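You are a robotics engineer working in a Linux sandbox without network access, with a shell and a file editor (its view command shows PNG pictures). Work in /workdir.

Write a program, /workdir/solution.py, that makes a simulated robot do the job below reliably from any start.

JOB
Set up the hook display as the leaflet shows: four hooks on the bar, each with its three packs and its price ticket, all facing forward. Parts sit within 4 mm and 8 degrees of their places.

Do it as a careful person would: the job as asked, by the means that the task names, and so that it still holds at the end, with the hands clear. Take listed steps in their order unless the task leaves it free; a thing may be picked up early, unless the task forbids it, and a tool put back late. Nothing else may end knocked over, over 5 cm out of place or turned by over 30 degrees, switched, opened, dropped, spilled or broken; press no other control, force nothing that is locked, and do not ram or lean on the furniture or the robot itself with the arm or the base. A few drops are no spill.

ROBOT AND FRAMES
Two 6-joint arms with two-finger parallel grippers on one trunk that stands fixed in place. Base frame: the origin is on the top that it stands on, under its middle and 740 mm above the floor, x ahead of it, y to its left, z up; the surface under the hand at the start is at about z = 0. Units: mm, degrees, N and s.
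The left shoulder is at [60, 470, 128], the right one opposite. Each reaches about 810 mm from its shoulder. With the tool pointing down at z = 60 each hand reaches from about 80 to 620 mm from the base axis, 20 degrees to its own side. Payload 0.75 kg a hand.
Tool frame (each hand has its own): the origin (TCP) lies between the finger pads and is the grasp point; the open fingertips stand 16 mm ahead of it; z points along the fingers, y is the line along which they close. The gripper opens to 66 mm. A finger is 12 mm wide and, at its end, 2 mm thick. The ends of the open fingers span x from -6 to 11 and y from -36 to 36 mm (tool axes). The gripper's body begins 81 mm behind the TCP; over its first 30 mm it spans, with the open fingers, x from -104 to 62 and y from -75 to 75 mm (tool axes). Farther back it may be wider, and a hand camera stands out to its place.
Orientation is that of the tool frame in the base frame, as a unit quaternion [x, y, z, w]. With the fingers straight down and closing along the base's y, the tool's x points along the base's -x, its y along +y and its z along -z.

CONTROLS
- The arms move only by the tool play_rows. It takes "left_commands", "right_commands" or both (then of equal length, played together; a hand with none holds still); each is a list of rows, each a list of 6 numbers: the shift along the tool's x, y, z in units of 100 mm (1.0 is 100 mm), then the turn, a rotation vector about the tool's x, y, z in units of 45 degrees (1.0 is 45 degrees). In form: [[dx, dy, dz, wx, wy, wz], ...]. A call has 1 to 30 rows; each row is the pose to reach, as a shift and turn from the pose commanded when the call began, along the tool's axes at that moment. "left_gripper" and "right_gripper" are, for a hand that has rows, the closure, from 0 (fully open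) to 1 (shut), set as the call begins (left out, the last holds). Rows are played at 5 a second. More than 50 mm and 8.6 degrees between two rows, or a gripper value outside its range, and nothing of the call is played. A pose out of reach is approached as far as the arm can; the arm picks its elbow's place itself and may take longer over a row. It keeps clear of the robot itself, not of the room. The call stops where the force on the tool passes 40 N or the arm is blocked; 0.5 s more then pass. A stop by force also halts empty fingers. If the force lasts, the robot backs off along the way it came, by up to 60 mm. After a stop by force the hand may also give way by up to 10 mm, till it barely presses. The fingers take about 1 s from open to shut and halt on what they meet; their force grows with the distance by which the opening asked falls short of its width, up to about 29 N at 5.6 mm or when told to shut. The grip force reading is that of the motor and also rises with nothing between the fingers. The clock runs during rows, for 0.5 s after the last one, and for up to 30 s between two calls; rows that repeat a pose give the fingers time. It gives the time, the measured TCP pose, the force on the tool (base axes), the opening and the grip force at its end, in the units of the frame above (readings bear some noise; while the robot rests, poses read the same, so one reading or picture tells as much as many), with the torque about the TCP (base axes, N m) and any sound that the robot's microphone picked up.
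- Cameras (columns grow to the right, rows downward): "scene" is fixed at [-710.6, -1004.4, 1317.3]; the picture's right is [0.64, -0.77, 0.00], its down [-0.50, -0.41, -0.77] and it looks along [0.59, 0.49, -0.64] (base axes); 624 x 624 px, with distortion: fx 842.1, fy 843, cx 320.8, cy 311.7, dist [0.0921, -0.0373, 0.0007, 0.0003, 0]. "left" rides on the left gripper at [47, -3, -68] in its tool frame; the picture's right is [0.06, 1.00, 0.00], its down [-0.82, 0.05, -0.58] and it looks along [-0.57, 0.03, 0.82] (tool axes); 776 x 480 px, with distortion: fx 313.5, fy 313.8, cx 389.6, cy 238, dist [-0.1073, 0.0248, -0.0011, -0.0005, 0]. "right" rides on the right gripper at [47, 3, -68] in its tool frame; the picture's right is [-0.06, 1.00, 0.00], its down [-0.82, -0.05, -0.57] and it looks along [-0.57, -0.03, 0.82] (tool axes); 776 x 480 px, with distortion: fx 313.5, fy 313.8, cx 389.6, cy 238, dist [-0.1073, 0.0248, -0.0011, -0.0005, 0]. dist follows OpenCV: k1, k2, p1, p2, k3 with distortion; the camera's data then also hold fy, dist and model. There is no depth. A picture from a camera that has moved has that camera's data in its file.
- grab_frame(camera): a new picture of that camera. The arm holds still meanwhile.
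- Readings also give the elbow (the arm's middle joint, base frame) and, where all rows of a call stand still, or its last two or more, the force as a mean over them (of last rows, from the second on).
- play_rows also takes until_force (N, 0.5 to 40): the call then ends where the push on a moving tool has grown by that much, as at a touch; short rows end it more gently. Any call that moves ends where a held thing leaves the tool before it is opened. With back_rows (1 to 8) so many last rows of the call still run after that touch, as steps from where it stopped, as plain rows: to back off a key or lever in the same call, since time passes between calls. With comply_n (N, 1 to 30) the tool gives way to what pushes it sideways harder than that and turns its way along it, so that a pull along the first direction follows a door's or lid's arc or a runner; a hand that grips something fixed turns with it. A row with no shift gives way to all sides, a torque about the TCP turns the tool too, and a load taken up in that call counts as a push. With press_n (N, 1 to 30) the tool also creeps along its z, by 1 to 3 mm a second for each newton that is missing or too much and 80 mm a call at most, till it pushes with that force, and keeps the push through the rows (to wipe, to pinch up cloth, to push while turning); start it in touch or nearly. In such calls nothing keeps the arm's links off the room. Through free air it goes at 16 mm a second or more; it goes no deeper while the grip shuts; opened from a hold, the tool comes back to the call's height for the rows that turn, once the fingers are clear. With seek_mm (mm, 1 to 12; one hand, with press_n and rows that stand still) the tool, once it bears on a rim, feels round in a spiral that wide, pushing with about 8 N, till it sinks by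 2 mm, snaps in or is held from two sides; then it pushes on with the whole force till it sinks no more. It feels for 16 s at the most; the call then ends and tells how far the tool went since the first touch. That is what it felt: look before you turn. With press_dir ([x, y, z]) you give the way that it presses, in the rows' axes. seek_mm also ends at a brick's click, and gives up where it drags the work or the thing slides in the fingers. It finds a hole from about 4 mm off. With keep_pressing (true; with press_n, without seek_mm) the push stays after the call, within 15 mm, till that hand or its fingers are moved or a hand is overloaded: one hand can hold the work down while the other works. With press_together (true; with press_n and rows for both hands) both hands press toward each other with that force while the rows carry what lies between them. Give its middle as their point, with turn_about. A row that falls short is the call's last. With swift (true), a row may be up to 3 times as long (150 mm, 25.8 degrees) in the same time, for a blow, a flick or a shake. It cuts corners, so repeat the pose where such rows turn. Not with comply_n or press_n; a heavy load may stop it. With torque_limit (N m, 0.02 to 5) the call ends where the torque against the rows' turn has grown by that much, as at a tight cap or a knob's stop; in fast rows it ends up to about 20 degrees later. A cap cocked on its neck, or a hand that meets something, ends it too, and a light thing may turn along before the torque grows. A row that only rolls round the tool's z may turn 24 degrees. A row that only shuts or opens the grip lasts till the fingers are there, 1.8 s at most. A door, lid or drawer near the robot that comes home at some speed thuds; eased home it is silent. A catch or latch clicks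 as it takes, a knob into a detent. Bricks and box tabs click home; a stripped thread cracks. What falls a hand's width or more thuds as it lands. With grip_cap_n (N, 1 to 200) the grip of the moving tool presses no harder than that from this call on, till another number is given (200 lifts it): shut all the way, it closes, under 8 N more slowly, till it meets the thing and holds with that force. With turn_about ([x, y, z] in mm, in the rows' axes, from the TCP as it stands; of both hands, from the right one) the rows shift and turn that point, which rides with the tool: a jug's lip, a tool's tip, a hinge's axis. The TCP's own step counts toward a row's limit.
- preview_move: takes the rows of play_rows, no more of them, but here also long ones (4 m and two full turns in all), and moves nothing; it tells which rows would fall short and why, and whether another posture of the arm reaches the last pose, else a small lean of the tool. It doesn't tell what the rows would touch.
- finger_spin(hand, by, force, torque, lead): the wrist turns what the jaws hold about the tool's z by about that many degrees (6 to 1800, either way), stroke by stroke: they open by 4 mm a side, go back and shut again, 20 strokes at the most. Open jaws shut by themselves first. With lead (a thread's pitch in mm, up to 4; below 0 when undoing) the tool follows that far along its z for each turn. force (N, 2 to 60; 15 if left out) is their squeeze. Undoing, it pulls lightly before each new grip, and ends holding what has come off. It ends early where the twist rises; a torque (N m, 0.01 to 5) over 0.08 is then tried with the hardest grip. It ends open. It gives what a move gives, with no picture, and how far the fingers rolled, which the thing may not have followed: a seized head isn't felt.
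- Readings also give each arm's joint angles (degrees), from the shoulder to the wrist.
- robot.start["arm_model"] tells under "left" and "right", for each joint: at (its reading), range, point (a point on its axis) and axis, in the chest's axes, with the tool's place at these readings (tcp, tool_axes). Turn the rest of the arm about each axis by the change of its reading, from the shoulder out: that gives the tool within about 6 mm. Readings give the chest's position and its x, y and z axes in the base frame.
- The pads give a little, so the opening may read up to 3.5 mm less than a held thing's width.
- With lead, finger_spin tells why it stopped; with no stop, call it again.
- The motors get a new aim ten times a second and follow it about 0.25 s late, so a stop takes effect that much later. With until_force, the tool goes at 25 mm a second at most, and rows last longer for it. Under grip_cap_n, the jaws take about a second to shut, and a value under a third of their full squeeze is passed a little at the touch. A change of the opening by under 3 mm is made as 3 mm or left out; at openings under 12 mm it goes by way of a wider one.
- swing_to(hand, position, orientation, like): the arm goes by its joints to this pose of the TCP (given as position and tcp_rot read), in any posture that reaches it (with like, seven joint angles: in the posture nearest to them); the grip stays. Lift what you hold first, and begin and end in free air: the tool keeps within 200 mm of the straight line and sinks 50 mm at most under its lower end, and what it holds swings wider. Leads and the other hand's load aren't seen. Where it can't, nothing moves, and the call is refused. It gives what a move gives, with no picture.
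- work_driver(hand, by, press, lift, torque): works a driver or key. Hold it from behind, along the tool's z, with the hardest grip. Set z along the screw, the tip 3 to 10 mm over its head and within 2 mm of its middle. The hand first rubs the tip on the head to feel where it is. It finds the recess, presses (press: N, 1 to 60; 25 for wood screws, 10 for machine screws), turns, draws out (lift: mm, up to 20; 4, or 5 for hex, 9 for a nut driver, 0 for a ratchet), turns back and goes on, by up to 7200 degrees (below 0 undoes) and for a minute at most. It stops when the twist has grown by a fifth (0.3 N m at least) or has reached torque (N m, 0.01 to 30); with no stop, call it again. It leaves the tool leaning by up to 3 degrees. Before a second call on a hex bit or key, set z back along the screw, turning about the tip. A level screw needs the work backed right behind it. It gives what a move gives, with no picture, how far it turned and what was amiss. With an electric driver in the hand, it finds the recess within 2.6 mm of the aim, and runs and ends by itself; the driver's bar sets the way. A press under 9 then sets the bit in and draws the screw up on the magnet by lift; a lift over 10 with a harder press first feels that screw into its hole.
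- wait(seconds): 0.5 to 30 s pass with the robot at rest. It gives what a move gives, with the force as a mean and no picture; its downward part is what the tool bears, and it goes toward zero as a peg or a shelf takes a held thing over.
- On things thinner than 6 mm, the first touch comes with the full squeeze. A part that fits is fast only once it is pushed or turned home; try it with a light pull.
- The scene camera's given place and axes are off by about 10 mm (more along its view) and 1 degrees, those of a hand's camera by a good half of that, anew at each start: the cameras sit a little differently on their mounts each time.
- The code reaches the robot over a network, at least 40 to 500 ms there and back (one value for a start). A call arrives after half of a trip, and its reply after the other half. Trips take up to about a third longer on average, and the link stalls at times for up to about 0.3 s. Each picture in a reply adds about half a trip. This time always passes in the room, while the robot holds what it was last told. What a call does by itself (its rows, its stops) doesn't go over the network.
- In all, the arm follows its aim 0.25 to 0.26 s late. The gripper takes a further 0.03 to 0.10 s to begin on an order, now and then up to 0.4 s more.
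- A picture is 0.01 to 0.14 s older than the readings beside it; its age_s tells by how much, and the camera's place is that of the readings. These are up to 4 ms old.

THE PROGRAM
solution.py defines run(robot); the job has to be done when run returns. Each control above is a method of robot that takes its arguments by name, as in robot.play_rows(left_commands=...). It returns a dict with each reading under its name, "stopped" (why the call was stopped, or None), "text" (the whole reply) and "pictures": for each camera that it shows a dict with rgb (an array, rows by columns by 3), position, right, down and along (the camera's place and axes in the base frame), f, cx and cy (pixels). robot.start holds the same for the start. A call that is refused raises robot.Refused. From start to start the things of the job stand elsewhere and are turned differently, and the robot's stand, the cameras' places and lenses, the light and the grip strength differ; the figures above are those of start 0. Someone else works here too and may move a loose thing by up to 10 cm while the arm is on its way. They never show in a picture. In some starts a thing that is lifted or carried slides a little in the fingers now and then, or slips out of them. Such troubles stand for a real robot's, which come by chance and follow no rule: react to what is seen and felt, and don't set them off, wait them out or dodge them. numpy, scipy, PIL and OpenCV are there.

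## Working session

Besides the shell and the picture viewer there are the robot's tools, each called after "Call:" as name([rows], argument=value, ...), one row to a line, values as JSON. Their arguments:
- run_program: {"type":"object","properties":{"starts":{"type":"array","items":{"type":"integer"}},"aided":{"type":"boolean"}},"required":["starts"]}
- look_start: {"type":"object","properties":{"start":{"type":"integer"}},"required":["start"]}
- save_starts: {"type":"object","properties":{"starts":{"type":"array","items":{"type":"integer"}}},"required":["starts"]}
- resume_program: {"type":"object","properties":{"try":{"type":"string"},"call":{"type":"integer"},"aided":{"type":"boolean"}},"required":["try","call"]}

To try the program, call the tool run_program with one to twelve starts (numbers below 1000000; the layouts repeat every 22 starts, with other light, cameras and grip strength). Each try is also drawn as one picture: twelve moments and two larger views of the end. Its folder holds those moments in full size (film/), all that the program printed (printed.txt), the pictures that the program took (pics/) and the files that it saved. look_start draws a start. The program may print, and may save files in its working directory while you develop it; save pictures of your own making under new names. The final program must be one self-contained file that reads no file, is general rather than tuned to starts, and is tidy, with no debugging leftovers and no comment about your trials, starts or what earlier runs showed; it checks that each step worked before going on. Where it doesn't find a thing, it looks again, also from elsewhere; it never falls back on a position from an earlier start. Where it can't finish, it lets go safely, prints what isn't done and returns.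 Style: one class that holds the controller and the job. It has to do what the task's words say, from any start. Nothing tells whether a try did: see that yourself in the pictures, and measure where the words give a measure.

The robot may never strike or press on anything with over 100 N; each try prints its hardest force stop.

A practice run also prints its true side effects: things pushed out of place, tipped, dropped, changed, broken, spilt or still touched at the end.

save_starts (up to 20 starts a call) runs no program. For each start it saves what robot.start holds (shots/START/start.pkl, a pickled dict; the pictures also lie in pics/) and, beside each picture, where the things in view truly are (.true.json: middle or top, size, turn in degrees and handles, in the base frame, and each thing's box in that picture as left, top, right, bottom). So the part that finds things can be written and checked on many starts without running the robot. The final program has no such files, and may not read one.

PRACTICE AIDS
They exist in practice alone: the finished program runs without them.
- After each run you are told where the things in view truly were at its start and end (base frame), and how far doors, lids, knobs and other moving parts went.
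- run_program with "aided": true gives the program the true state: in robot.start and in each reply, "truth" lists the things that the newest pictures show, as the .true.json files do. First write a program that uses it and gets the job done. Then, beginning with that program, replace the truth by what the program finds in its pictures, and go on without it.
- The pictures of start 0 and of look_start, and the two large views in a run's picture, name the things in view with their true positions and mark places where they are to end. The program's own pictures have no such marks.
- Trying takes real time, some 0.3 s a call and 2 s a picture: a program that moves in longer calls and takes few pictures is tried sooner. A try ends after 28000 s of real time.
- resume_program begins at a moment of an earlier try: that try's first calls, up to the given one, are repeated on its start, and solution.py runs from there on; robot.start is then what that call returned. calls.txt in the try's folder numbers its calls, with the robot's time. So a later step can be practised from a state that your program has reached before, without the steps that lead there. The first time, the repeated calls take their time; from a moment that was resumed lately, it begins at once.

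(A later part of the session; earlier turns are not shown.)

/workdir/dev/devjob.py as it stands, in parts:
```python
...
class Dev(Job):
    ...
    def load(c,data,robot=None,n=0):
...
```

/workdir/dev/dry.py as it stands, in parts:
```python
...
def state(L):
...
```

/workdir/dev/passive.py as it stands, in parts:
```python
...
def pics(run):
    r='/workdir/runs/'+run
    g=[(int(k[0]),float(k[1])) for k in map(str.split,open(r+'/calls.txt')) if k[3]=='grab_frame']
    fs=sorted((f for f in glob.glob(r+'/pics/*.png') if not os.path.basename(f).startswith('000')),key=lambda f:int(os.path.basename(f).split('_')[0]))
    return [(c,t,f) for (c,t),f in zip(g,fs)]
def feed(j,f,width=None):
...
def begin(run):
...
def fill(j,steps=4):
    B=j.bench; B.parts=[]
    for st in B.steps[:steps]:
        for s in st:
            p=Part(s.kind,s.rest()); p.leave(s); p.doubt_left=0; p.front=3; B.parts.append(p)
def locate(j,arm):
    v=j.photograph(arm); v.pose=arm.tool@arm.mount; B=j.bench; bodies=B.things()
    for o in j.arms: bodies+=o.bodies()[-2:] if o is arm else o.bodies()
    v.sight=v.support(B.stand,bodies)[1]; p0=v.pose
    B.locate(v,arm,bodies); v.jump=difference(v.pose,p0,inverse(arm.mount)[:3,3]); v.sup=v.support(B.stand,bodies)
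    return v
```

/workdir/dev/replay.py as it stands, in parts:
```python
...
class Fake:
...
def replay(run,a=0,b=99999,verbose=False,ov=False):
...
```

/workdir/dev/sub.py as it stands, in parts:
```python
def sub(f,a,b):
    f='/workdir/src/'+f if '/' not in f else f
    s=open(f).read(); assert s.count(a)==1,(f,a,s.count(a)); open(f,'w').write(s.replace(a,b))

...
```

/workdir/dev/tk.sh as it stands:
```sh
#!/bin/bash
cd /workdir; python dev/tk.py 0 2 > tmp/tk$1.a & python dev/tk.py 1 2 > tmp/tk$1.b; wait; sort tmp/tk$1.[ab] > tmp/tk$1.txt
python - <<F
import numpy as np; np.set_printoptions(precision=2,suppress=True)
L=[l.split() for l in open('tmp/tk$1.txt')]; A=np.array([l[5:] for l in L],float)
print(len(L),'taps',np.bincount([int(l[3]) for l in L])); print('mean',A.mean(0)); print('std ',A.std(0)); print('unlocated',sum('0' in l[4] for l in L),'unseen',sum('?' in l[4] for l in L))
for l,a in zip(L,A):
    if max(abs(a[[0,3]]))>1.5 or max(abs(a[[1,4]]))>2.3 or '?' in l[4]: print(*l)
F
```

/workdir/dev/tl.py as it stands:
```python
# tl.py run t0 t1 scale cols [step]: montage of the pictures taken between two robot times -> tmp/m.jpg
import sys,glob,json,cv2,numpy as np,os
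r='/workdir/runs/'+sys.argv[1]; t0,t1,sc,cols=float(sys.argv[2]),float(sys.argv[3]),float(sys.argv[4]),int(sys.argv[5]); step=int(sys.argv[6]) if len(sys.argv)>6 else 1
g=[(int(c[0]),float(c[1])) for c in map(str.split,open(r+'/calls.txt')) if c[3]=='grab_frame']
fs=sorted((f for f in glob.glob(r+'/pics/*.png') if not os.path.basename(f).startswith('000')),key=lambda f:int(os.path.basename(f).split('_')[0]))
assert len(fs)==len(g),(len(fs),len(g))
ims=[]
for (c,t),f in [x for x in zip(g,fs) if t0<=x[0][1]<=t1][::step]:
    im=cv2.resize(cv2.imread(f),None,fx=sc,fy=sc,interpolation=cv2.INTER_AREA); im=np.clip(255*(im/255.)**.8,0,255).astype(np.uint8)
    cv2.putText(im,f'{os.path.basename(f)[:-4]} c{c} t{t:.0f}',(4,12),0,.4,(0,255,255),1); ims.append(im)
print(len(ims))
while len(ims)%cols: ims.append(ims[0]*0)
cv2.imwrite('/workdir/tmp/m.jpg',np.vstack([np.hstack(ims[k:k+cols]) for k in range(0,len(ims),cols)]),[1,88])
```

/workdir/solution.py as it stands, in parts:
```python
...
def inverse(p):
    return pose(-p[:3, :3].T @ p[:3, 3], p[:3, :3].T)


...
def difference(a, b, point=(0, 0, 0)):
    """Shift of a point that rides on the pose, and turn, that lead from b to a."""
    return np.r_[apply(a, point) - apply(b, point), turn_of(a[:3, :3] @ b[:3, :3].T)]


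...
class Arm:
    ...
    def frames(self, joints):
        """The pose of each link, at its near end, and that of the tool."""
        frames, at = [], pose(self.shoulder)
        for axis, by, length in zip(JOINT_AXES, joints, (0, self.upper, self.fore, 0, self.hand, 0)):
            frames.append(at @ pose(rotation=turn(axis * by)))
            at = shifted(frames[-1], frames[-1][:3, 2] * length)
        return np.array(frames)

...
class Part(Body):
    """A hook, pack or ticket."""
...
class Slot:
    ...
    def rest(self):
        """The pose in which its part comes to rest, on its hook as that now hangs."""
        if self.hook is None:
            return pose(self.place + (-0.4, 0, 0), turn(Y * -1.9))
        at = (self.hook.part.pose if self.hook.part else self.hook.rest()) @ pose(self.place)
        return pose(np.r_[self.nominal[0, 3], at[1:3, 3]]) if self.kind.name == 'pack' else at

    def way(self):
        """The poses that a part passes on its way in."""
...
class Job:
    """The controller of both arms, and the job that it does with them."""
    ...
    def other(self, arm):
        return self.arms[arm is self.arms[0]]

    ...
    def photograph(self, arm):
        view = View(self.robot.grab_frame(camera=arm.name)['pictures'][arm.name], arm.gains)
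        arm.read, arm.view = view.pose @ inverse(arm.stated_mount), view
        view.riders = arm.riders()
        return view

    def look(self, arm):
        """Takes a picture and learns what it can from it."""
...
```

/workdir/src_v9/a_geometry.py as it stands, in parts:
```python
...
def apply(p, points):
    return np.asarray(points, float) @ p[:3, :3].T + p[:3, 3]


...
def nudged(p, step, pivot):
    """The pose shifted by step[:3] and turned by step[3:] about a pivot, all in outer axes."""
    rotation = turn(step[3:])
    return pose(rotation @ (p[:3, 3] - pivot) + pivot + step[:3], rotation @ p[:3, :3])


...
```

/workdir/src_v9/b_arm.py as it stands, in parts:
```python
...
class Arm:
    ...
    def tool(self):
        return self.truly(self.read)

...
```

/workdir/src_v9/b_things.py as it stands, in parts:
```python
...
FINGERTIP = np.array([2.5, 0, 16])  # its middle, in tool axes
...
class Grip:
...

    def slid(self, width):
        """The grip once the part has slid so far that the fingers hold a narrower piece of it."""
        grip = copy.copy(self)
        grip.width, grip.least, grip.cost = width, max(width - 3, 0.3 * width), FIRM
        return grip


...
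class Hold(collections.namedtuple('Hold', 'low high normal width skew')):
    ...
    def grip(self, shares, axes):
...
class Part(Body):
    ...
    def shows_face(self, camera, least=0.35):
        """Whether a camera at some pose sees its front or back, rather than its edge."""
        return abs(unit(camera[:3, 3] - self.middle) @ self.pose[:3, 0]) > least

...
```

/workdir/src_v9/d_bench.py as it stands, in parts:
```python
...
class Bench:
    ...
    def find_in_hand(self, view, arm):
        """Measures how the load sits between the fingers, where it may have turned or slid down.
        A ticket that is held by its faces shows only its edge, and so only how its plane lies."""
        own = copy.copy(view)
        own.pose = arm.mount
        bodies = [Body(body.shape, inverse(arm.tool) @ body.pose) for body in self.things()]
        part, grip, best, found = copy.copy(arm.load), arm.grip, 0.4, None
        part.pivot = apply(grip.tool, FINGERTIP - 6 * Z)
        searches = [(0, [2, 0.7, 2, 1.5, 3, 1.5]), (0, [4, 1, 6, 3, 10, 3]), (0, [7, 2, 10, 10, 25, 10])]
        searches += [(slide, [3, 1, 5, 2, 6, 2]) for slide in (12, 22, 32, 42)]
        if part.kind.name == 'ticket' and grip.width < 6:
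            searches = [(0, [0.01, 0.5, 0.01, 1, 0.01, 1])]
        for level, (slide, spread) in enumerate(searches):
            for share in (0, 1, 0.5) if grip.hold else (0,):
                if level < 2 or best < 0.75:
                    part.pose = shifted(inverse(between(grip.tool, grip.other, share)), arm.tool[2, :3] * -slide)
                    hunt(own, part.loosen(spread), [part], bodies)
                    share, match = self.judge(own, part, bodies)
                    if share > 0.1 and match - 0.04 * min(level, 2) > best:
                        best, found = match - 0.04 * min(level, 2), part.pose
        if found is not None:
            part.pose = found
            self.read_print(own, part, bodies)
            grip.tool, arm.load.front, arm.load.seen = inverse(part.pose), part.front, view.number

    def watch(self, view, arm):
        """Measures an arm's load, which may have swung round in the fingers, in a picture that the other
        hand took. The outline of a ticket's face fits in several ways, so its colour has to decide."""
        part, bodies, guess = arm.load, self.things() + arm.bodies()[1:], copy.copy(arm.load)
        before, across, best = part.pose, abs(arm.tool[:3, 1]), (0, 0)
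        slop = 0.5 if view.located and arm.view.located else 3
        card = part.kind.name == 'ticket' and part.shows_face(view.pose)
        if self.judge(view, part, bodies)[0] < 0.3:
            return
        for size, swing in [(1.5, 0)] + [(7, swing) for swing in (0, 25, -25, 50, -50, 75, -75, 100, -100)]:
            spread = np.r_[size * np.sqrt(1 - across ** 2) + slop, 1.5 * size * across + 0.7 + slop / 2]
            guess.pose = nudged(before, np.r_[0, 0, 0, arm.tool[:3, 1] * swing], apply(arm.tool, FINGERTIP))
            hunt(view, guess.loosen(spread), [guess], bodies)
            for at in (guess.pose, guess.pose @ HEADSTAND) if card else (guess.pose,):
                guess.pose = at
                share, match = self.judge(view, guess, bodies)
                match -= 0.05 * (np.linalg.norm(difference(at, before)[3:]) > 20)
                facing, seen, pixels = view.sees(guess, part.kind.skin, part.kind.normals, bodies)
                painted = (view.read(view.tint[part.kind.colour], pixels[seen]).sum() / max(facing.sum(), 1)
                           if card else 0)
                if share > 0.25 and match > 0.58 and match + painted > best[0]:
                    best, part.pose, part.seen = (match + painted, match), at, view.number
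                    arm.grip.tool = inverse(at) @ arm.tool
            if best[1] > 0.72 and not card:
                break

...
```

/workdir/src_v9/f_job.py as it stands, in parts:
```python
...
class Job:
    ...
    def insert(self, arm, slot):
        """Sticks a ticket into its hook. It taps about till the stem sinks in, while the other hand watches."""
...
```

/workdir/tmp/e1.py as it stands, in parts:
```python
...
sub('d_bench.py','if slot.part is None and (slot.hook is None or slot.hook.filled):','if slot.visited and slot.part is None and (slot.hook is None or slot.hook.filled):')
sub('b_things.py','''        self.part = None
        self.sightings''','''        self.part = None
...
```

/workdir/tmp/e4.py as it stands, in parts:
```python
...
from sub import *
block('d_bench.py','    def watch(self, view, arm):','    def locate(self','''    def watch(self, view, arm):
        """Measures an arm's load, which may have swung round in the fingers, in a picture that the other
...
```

```bash
cd /workdir && python - <<'E'
import sys; sys.path.insert(0,'dev')
from sub import *
sub('d_bench.py',"""            searches = [(0, [0.01, 0.5, 0.01, 1, 0.01, 1])]
""","""            searches, grip.tool = [(0, [0.01, 0.5, 0.01, 1, 0.01, 1])], grip.squared()
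""")
sub('d_bench.py',"""        slop = 0.5 if view.located and arm.view.located else 3
        card = part.kind.name == 'ticket' and part.shows_face(view.pose)
""","""        card = part.kind.name == 'ticket' and part.shows_face(view.pose)
        slop = 0.2 if card else 0.5 if view.located and arm.view.located else 3
""")
sub('b_things.py',"""    def slid(self, width):""",'''    def squared(self):
        """The nearest pose of the tool in which the fingers lie square on both faces of the part."""
        closing = self.tool[:3, 1]
        tip = apply(self.tool, FINGERTIP)
        return nudged(self.tool, np.r_[-tip * X, np.degrees(np.cross(closing, X * np.sign(closing[0])))], tip)

    def slid(self, width):''')
E
dev/build.sh; python dev/tl.py 049_start145 1150 1600 0.25 8 3; cp tmp/m.jpg tmp/m2.jpg; python dev/tl.py 049_start153 1550 2100 0.25 8 3; dev/tk.sh 1
```

```text
26
23
90 taps [ 0 61 14  8  2  3  0  0  0  1  0  1]
mean [-0.14  0.08  1.73 -0.07  0.15  1.71 -1.81 -0.15  0.1 ]
std  [ 0.49  0.84  6.4   0.5   0.88  6.34 18.74  0.66  0.92]
unlocated 4 unseen 0
040_start110 l b 1 111111 -0.6 2.6 0.8 -0.1 1.6 0.9 0.9 -1.4 -0.1
040_start117 r r 2 111111 -1.6 0.1 4.3 -1.6 -0.7 0.9 0.3 3.2 -0.6
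040_start117 r y 1 111111 -0.2 1.3 1.0 -0.3 3.6 -0.1 4.3 0.1 1.0
041_start201 r b 2 111111 0.2 -0.3 1.5 -0.0 -3.5 2.2 1.7 0.5 -0.2
041_start216 l g 1 111111 -2.3 -0.8 61.4 -2.3 -2.1 61.0 -178.3 1.1 -7.0
```

View /workdir/tmp/m2.jpg

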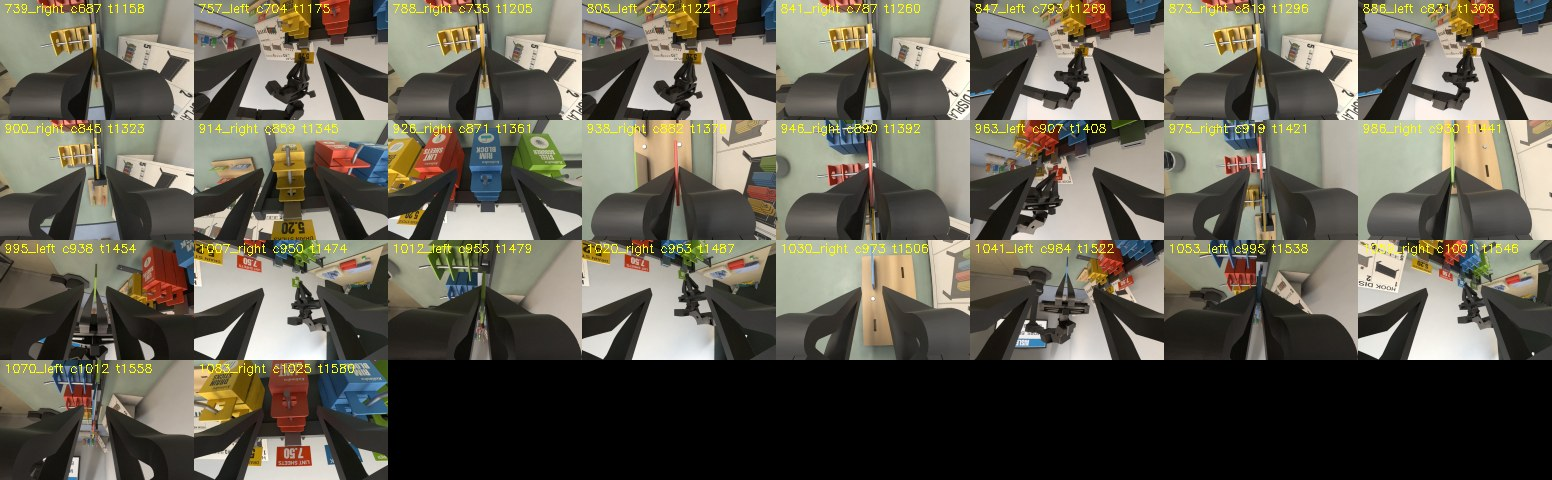

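View /workdir/tmp/m.jpg

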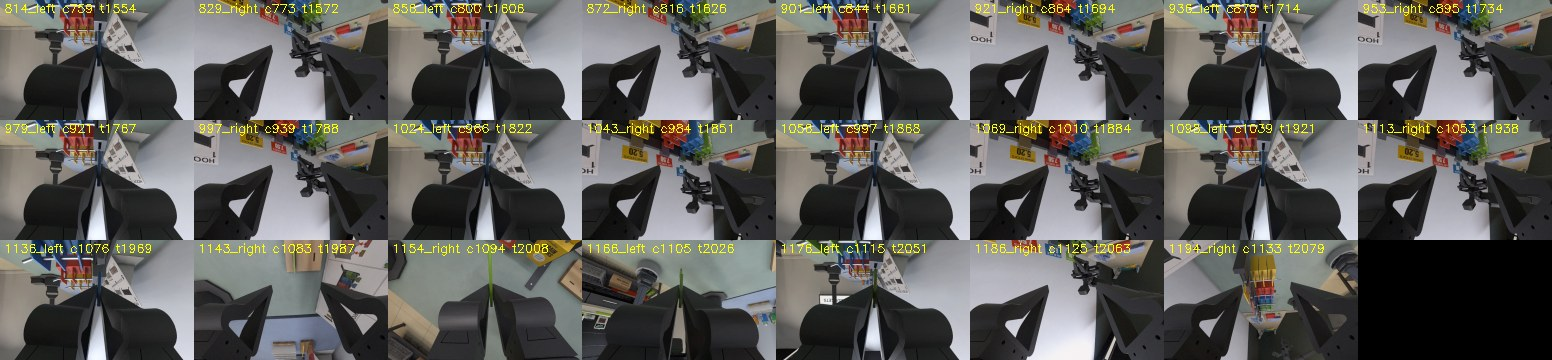

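```bash
cd /workdir && cat > tmp/q149.py <<'E'
import sys; sys.path.insert(0,'/workdir/dev')
if sys.argv[1]=='old':
    import importlib.util; sp=importlib.util.spec_from_file_location('core','/workdir/solution.py'); m=importlib.util.module_from_spec(sp); sys.modules['core']=m; sp.loader.exec_module(m)
from passive import *
run,c0,name,side=sys.argv[2],int(sys.argv[3]),sys.argv[4]+' ticket',int(sys.argv[5])
f0=f'tmp/p{run[-3:]}.pkl'
if not os.path.exists(f0):
    j,P=begin(run)
    for c,t,f in P[:14]: j.look(feed(j,f,66))
    j.bench.parts=[]; P=[p for p in P if p[0]<c0]
    for k,(c,t,f) in enumerate(P):
        if k==len(P)-12: fill(j)
        if k<14 or k<len(P)-12 and c%3: continue
        arm=feed(j,f); j.other(arm).read=j.other(arm).frames(j.other(arm).parked)[5]; locate(j,arm)
    d=Dev.__new__(Dev); vars(d).update(vars(j)); open(f0,'wb').write(d.state())
d=Dev.load(f0); j=Job.__new__(Job); vars(j).update(vars(d)); j.robot=replay.Fake()
slot=next(s for s in j.bench.slots if s.name==name); H=j.arms[side]; out=[]
for c,t,f in [p for p in pics(run) if p[0]>=c0][:22]:
    arm=feed(j,f,2.6 if H.name in f else 66)
    if not H.load:
        j.photograph(arm); p=Part(slot.kind,slot.way()[0]); p.doubt_left=0; p.front=3; j.bench.parts.append(p)
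        H.load=p; H.grip=copy.copy(slot.kind.firm[0]); H.grip.tool=inverse(p.pose)@H.tool
    j.bench.missing=lambda:[]
    v=j.look(arm)
    if arm is not H: print(sys.argv[1],c,H.view.located,H.load.seen==v.number,difference(H.load.pose,slot.rest(),slot.kind.point),'tip in ticket',apply(H.grip.tool,FINGERTIP))
E
python tmp/q149.py old 049_start149 715 green 0 > tmp/a.txt & python tmp/q149.py new 049_start149 715 green 0; wait; cat tmp/a.txt; python dev/tl.py 049_start153 1490 1560 0.25 8; cp tmp/m.jpg tmp/m2.jpg;  python dev/tl.py 049_start145 1080 1160 0.25 8; python -c "
import cv2,numpy as np; cv2.imwrite('tmp/m.jpg',np.vstack([cv2.imread('tmp/m2.jpg'),cv2.imread('tmp/m.jpg')]))"
```

```text
new 718 False True [-2.4  1.5 30.3 -0.2  0.3 -2.1] tip in ticket [-0.2  8.5 12. ]
new 721 False True [-0.9 -1.4 17.6 -0.6  0.8 -0.1] tip in ticket [-0.1  8.7 11.8]
new 737 False True [-1.9 -1.5 18.9 -1.   0.5 -0. ] tip in ticket [-0.8  7.8 11.9]
new 750 False True [-4.7 -3.5 20.3 -1.1  1.1 -1. ] tip in ticket [-0.1  8.5 11.7]
new 767 False True [-5.1 -4.3 19.2 -2.   1.6 -1.2] tip in ticket [-0.1  8.6 12.3]
new 784 False True [-3.8 -4.4 21.1 -1.1  0.5 -1. ] tip in ticket [-0.1  8.8 11.7]
new 802 False True [-5.  -5.5 22.5 -1.6  1.  -1.5] tip in ticket [-0.1  9.1 11.7]
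new 817 False True [-5.5 -5.5 21.2 -1.   0.3 -1.1] tip in ticket [-0.1  8.7 11.6]
new 836 False True [-4.7 -4.5 20.5 -1.1  0.6 -0.9] tip in ticket [-0.1  8.7 11.5]
new 857 False True [-4.  -3.7 32.1 -0.9  0.9 -1.1] tip in ticket [-0.3  9.  11.9]
new 860 False True [-2.  -1.2 19.7 -1.   0.2  1.1] tip in ticket [-0.7  6.9 13.2]
old 718 True True [-1.2  3.1 29.7  0.3 -0.3 -1.2] tip in ticket [-0.9  7.3 12.4]
old 721 False True [-0.1 -1.  17.1 -0.8  1.  -0.8] tip in ticket [-1.1  8.4 12.2]
old 737 False True [ 0.5  1.1 17.6  0.  -0.4  0.4] tip in ticket [-2.7  6.  13. ]
old 750 False True [-0.7  0.9 18.9  1.1 -0.7 -0.3] tip in ticket [-3.1  5.3 13. ]
old 767 False True [-1.1  0.2 17.4 -0.1 -0.2 -0. ] tip in ticket [-3.   5.2 13.8]
old 784 False True [-0.1 -0.1 18.9 -0.1 -0.3  0.3] tip in ticket [-3.3  5.2 13.8]
old 802 False True [-1.  -0.9 20.4 -0.4  0.  -0.2] tip in ticket [-3.4  5.2 13.6]
old 817 False True [-1.4 -0.8 18.7  0.1 -0.2 -0.1] tip in ticket [-3.7  4.7 13.9]
old 836 False True [-0.6  0.2 18.1 -0.1  0.   0.2] tip in ticket [-3.7  4.7 13.8]
old 857 False True [ 1.2  1.7 28.9  0.4 -0.7  0.4] tip in ticket [-4.5  4.5 15. ]
old 860 False True [ 2.5  3.1 17.5  0.9 -1.3  1. ] tip in ticket [-4.5  3.8 15.4]
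11
14
```

View /workdir/tmp/m.jpg

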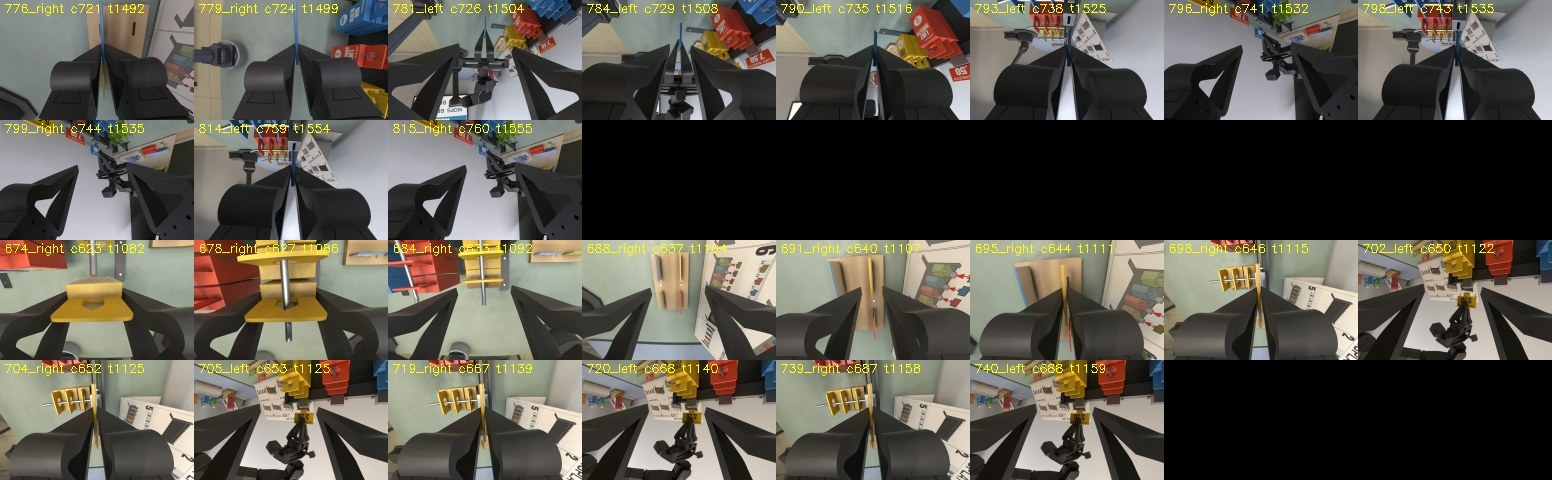

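```bash
cd /workdir && (python tmp/q149.py new 049_start153 738 blue 0;python tmp/q149.py old 049_start153 738 blue 0 | tail -4) > tmp/a.txt & cd /workdir; python tmp/q149.py new 049_start145 646 yellow 1;python tmp/q149.py old 049_start145 646 yellow 1; wait; cat tmp/a.txt;  python dev/zoom.py 049_start145 left 435 -150 240 60 1120 1325 1 6
```

```text
origin [437.6  -8.   -0. ] [array([-1.3,  3.3,  5. , -0.4, -0.2, -0.2]), array([ 1.1,  3.3,  2.1,  0.4, -0.3, -0.4])]
new 650 True True [-1.4 -1.7 26.7  0.9  0.4  1.4] tip in ticket [-0.   1.2 13.6]
new 653 True True [-0.2  0.3 17.2  0.1 -0.8  0.2] tip in ticket [ 0.   1.3 13.1]
new 668 True True [ 0.9 -0.  17.1  0.1 -2.1  1.4] tip in ticket [ 0.   1.2 13.1]
new 688 True True [ 1.1 -0.3 18.7 -0.2 -2.8 -0.5] tip in ticket [ 0.1  1.1 12.2]
new 704 True True [ 0.3  0.9 15.8 -0.1 -1.7 -0.8] tip in ticket [ 0.1  1.2 13.1]
new 719 True True [ 0.  -0.2 16.2  0.2 -2.2  1.4] tip in ticket [ 0.   1.3 13. ]
new 736 True True [ 2.3 -0.5 18.2 -0.6 -3.  -0.2] tip in ticket [-0.   0.9 12.7]
new 752 True True [ 0.9 -0.2 17.5  0.4 -2.   1.5] tip in ticket [ 0.1  1.  12.5]
new 769 True True [ 1.6 -0.5 18.3 -0.3 -2.8 -0.5] tip in ticket [ 0.1  1.3 11.5]
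new 790 True True [ 0.9 -0.5 29.8 -0.2 -3.1  0.7] tip in ticket [-0.   0.8 12.1]
new 793 True True [ 1.2 -1.1 19.   0.1 -3.   0.2] tip in ticket [-0.1  1.  12.2]
old 650 True True [-1.3 -1.7 26.7  0.9  0.4  1.5] tip in ticket [-0.1  1.3 13.7]
old 653 True True [-0.3  0.3 17.2  0.1 -0.7  0.3] tip in ticket [ 0.1  1.3 13.1]
old 668 True True [ 0.9 -0.  17.1  0.1 -2.   1.5] tip in ticket [ 0.1  1.2 13.1]
old 688 True True [ 1.  -0.3 18.7 -0.2 -2.7 -0.4] tip in ticket [ 0.2  1.  12.2]
old 704 True True [ 0.1  0.9 15.8 -0.1 -1.5 -0.7] tip in ticket [ 0.2  1.2 13.1]
old 719 True True [-0.  -0.2 16.2  0.2 -2.1  1.4] tip in ticket [ 0.1  1.3 13. ]
old 736 True True [ 2.2 -0.5 18.2 -0.6 -2.9 -0.2] tip in ticket [ 0.   0.9 12.7]
old 752 True True [ 0.8 -0.2 17.5  0.4 -2.   1.6] tip in ticket [ 0.1  1.  12.5]
old 769 True True [ 1.4 -0.4 18.3 -0.3 -2.7 -0.4] tip in ticket [ 0.2  1.3 11.5]
old 790 True True [ 0.9 -0.5 29.8 -0.2 -3.   0.7] tip in ticket [-0.1  0.8 12.1]
old 793 True True [ 1.1 -1.  18.8  0.7 -2.8  1.5] tip in ticket [-0.1  1.2 12.4]
origin [431.5  77.    0. ] [array([ 1.4,  0.1, -1.6, -0.3, -0.5,  0.1]), array([  3.3,  -4.6, -10.3,   0.2,  -0.6,   0.3])]
new 741 True True [-0.4  0.4 30.  -0.2  1.  -0.7] tip in ticket [-0.   7.6 11.7]
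new 744 True True [-1.2 -0.8 19.5 -0.2 -0.   0.3] tip in ticket [-0.8  7.5 12.8]
new 760 True True [-0.8  1.4 19.1 -0.1  0.1  0.5] tip in ticket [-0.8  7.4 13.1]
new 773 True True [-1.   1.2 18.3 -2.   0.2 -0.5] tip in ticket [-0.7  4.3 12.9]
new 789 True True [-0.6 -5.2 14.8  0.6 -0.2 -0.6] tip in ticket [-0.8  3.1 12.1]
new 801 False True [-0.2 -7.8 16.9 -0.9  1.3 -1.4] tip in ticket [ 0.1  4.9 11. ]
new 816 False True [ 1.2 -5.2 15.1  1.4 -1.6 -0.6] tip in ticket [ 0.1  4.8 11.3]
new 830 False True [ 0.4 -6.6 18.1  0.8 -2.  -0.5] tip in ticket [ 0.1  4.8 11.1]
new 845 False True [ 1.9 -1.6 17.1  1.5 -2.8  1.1] tip in ticket [-0.7  3.9 11.9]
new 864 False True [-0.2 -2.4 30.9 -0.9 -0.9 -1.1] tip in ticket [ 0.   4.8 10.1]
new 867 False True [-1.5 -2.8 18.9  0.5 -0.2  1.8] tip in ticket [-0.8  2.9 10.9]
old 830 False True [ 2.7 -2.2 17.4  2.9 -3.9 -0.7] tip in ticket [-1.8  4.5 13.1]
old 845 True True [ 2.  -0.4 17.4  2.2 -3.2  0.5] tip in ticket [-1.   6.4 13.2]
old 864 True True [ 0.7 -1.5 31.3 -0.6 -2.3 -0.1] tip in ticket [-1.   7.3 11.3]
old 867 True True [-2.  -2.  19.   0.7 -0.1  1.7] tip in ticket [-0.9  6.2 12.5]
15
```

View /workdir/tmp/m.jpg

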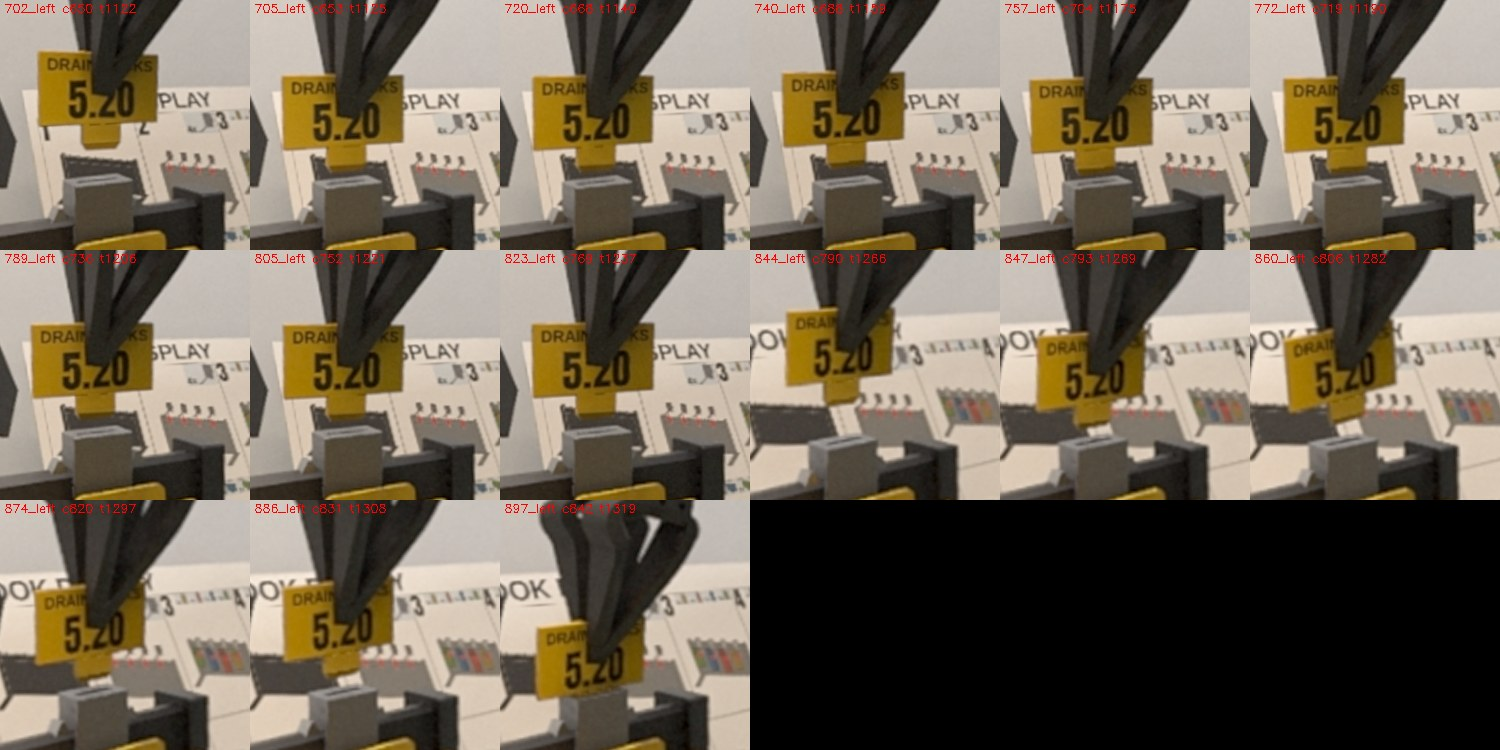

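```bash
cd /workdir && python dev/zoom.py 049_start153 right 435 130 240 60 1530 1975 2 7; cp tmp/m.jpg tmp/m2.jpg; python - <<'E'
import sys; sys.path.insert(0,'dev')
from passive import *
ims=[]
for c,t,f in pics('049_start145'):
    if 1113<t<1325 and 'right' in f:
        im=cv2.resize(cv2.imread(f)[60:260,330:450],None,fx=1.6,fy=1.6,interpolation=cv2.INTER_CUBIC); cv2.putText(im,str(c),(2,12),0,.5,(0,0,255),1); ims.append(im)
ims+=[ims[0]*0]*(16-len(ims))
cv2.imwrite('tmp/m.jpg',np.vstack([np.hstack(ims[:8]),np.hstack(ims[8:16])]))
E
sed -n 646,720p runs/049_start145/calls.txt | tr '\n' ';' | sed 's/ s play_rows//g; s/ s grab_frame/G/g'
```

```text
14
646 1115.0G;647 1116.2;648 1121.2;649 1122.5;650 1122.5G;651 1124.8;652 1124.9G;653 1125.3G;654 1127.3;655 1128.1;656 1129.4;657 1130.4;658 1131.3;659 1132.1;660 1132.9;661 1133.6;662 1135.0;663 1136.0;664 1136.9;665 1138.3;666 1139.2;667 1139.3G;668 1139.8G;669 1142.1;670 1142.8;671 1143.6;672 1144.4;673 1145.2;674 1146.1;675 1146.9;676 1147.7;677 1149.0;678 1150.0;679 1150.9;680 1151.7;681 1153.2;682 1154.1;683 1155.1;684 1155.9;685 1157.2;686 1158.2;687 1158.3G;688 1158.8G;689 1161.1;690 1162.5;691 1163.5;692 1164.4;693 1165.3;694 1166.2;695 1167.0;696 1167.8;697 1168.5;698 1169.9;699 1170.9;700 1171.8;701 1173.2;702 1174.2;703 1174.2G;704 1174.7G;705 1177.1;706 1178.4;707 1179.4;708 1180.3;709 1181.7;710 1182.7;711 1183.6;712 1184.4;713 1185.2;714 1185.9;715 1186.7;716 1188.0;717 1189.0;718 1189.1G;719 1189.6G;720 1191.8;
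```

View /workdir/tmp/m.jpg

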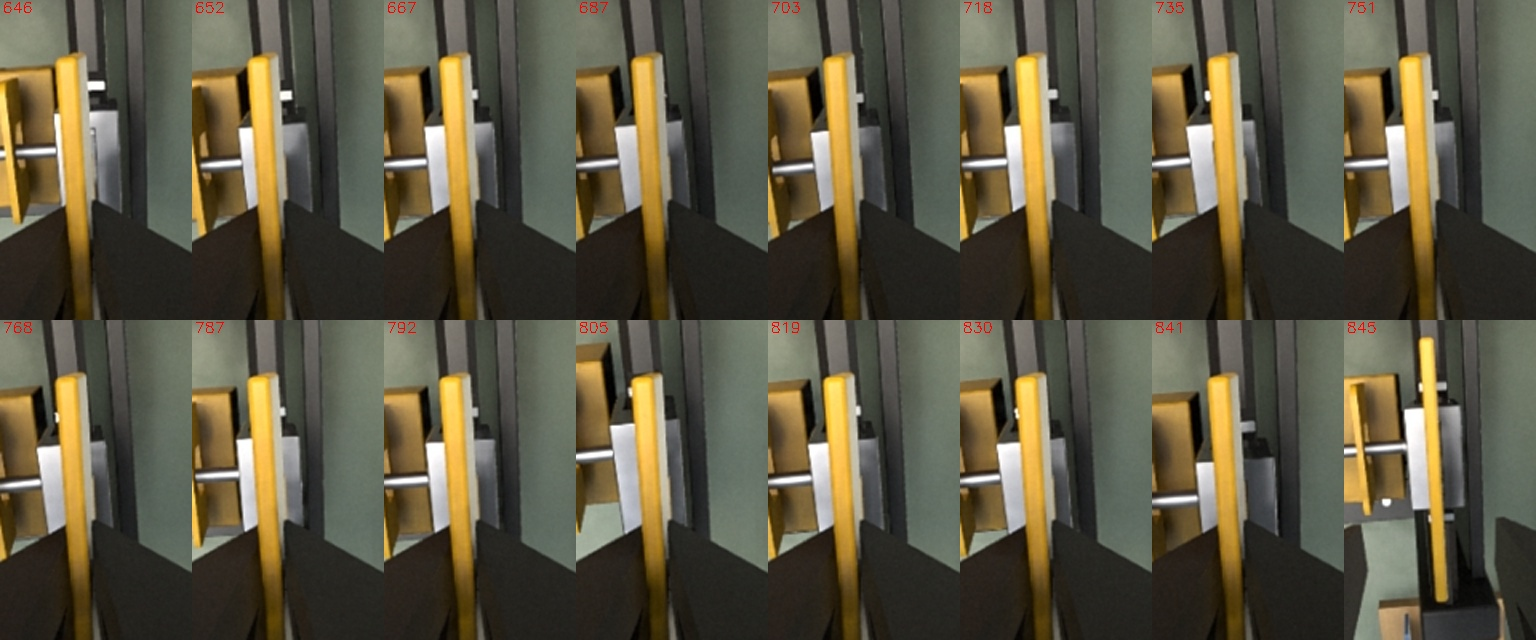

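View /workdir/tmp/m2.jpg

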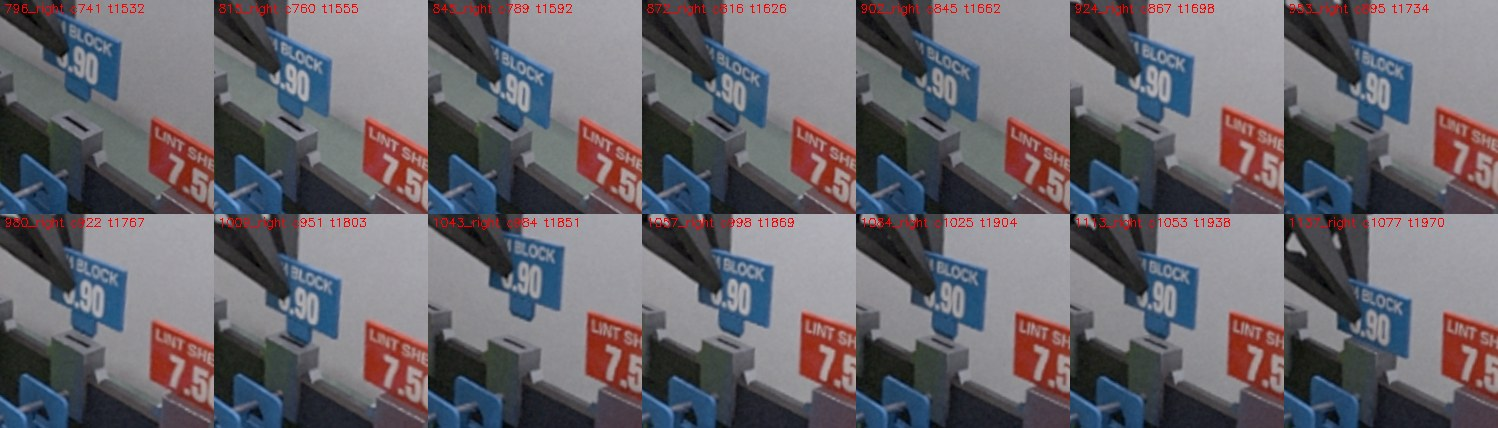

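```bash
cd /workdir && ls && wc -l src/*.py && diff -rq src src_v9; cat dev/build.sh
```

```text
__pycache__
core.py
crop.py
dev
old
pics
runs
shots
solution.py
src
src_v1
src_v2
src_v3
src_v4
src_v5
src_v6
src_v7
src_v8
src_v9
start0
tmp
   279 src/a_geometry.py
   188 src/b_arm.py
   410 src/b_things.py
   394 src/c_vision.py
   459 src/d_bench.py
   245 src/e_plan.py
   948 src/f_job.py
  2923 total
Files src/b_things.py and src_v9/b_things.py differ
Files src/d_bench.py and src_v9/d_bench.py differ
#!/bin/bash
cd /workdir; cat src/*.py > core.py
```

```bash
cd /workdir && diff -r src src_v9
```

```text
diff -r src/b_things.py src_v9/b_things.py
157,162d156
<     def squared(self):
<         """The nearest pose of the tool in which the fingers lie square on both faces of the part."""
<         closing = self.tool[:3, 1]
<         tip = apply(self.tool, FINGERTIP)
<         return nudged(self.tool, np.r_[-tip * X, np.degrees(np.cross(closing, X * np.sign(closing[0])))], tip)
< 
diff -r src/d_bench.py src_v9/d_bench.py
146c146
<             searches, grip.tool = [(0, [0.01, 0.5, 0.01, 1, 0.01, 1])], grip.squared()
---
>             searches = [(0, [0.01, 0.5, 0.01, 1, 0.01, 1])]
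164a165
>         slop = 0.5 if view.located and arm.view.located else 3
166d166
<         slop = 0.2 if card else 0.5 if view.located and arm.view.located else 3
```

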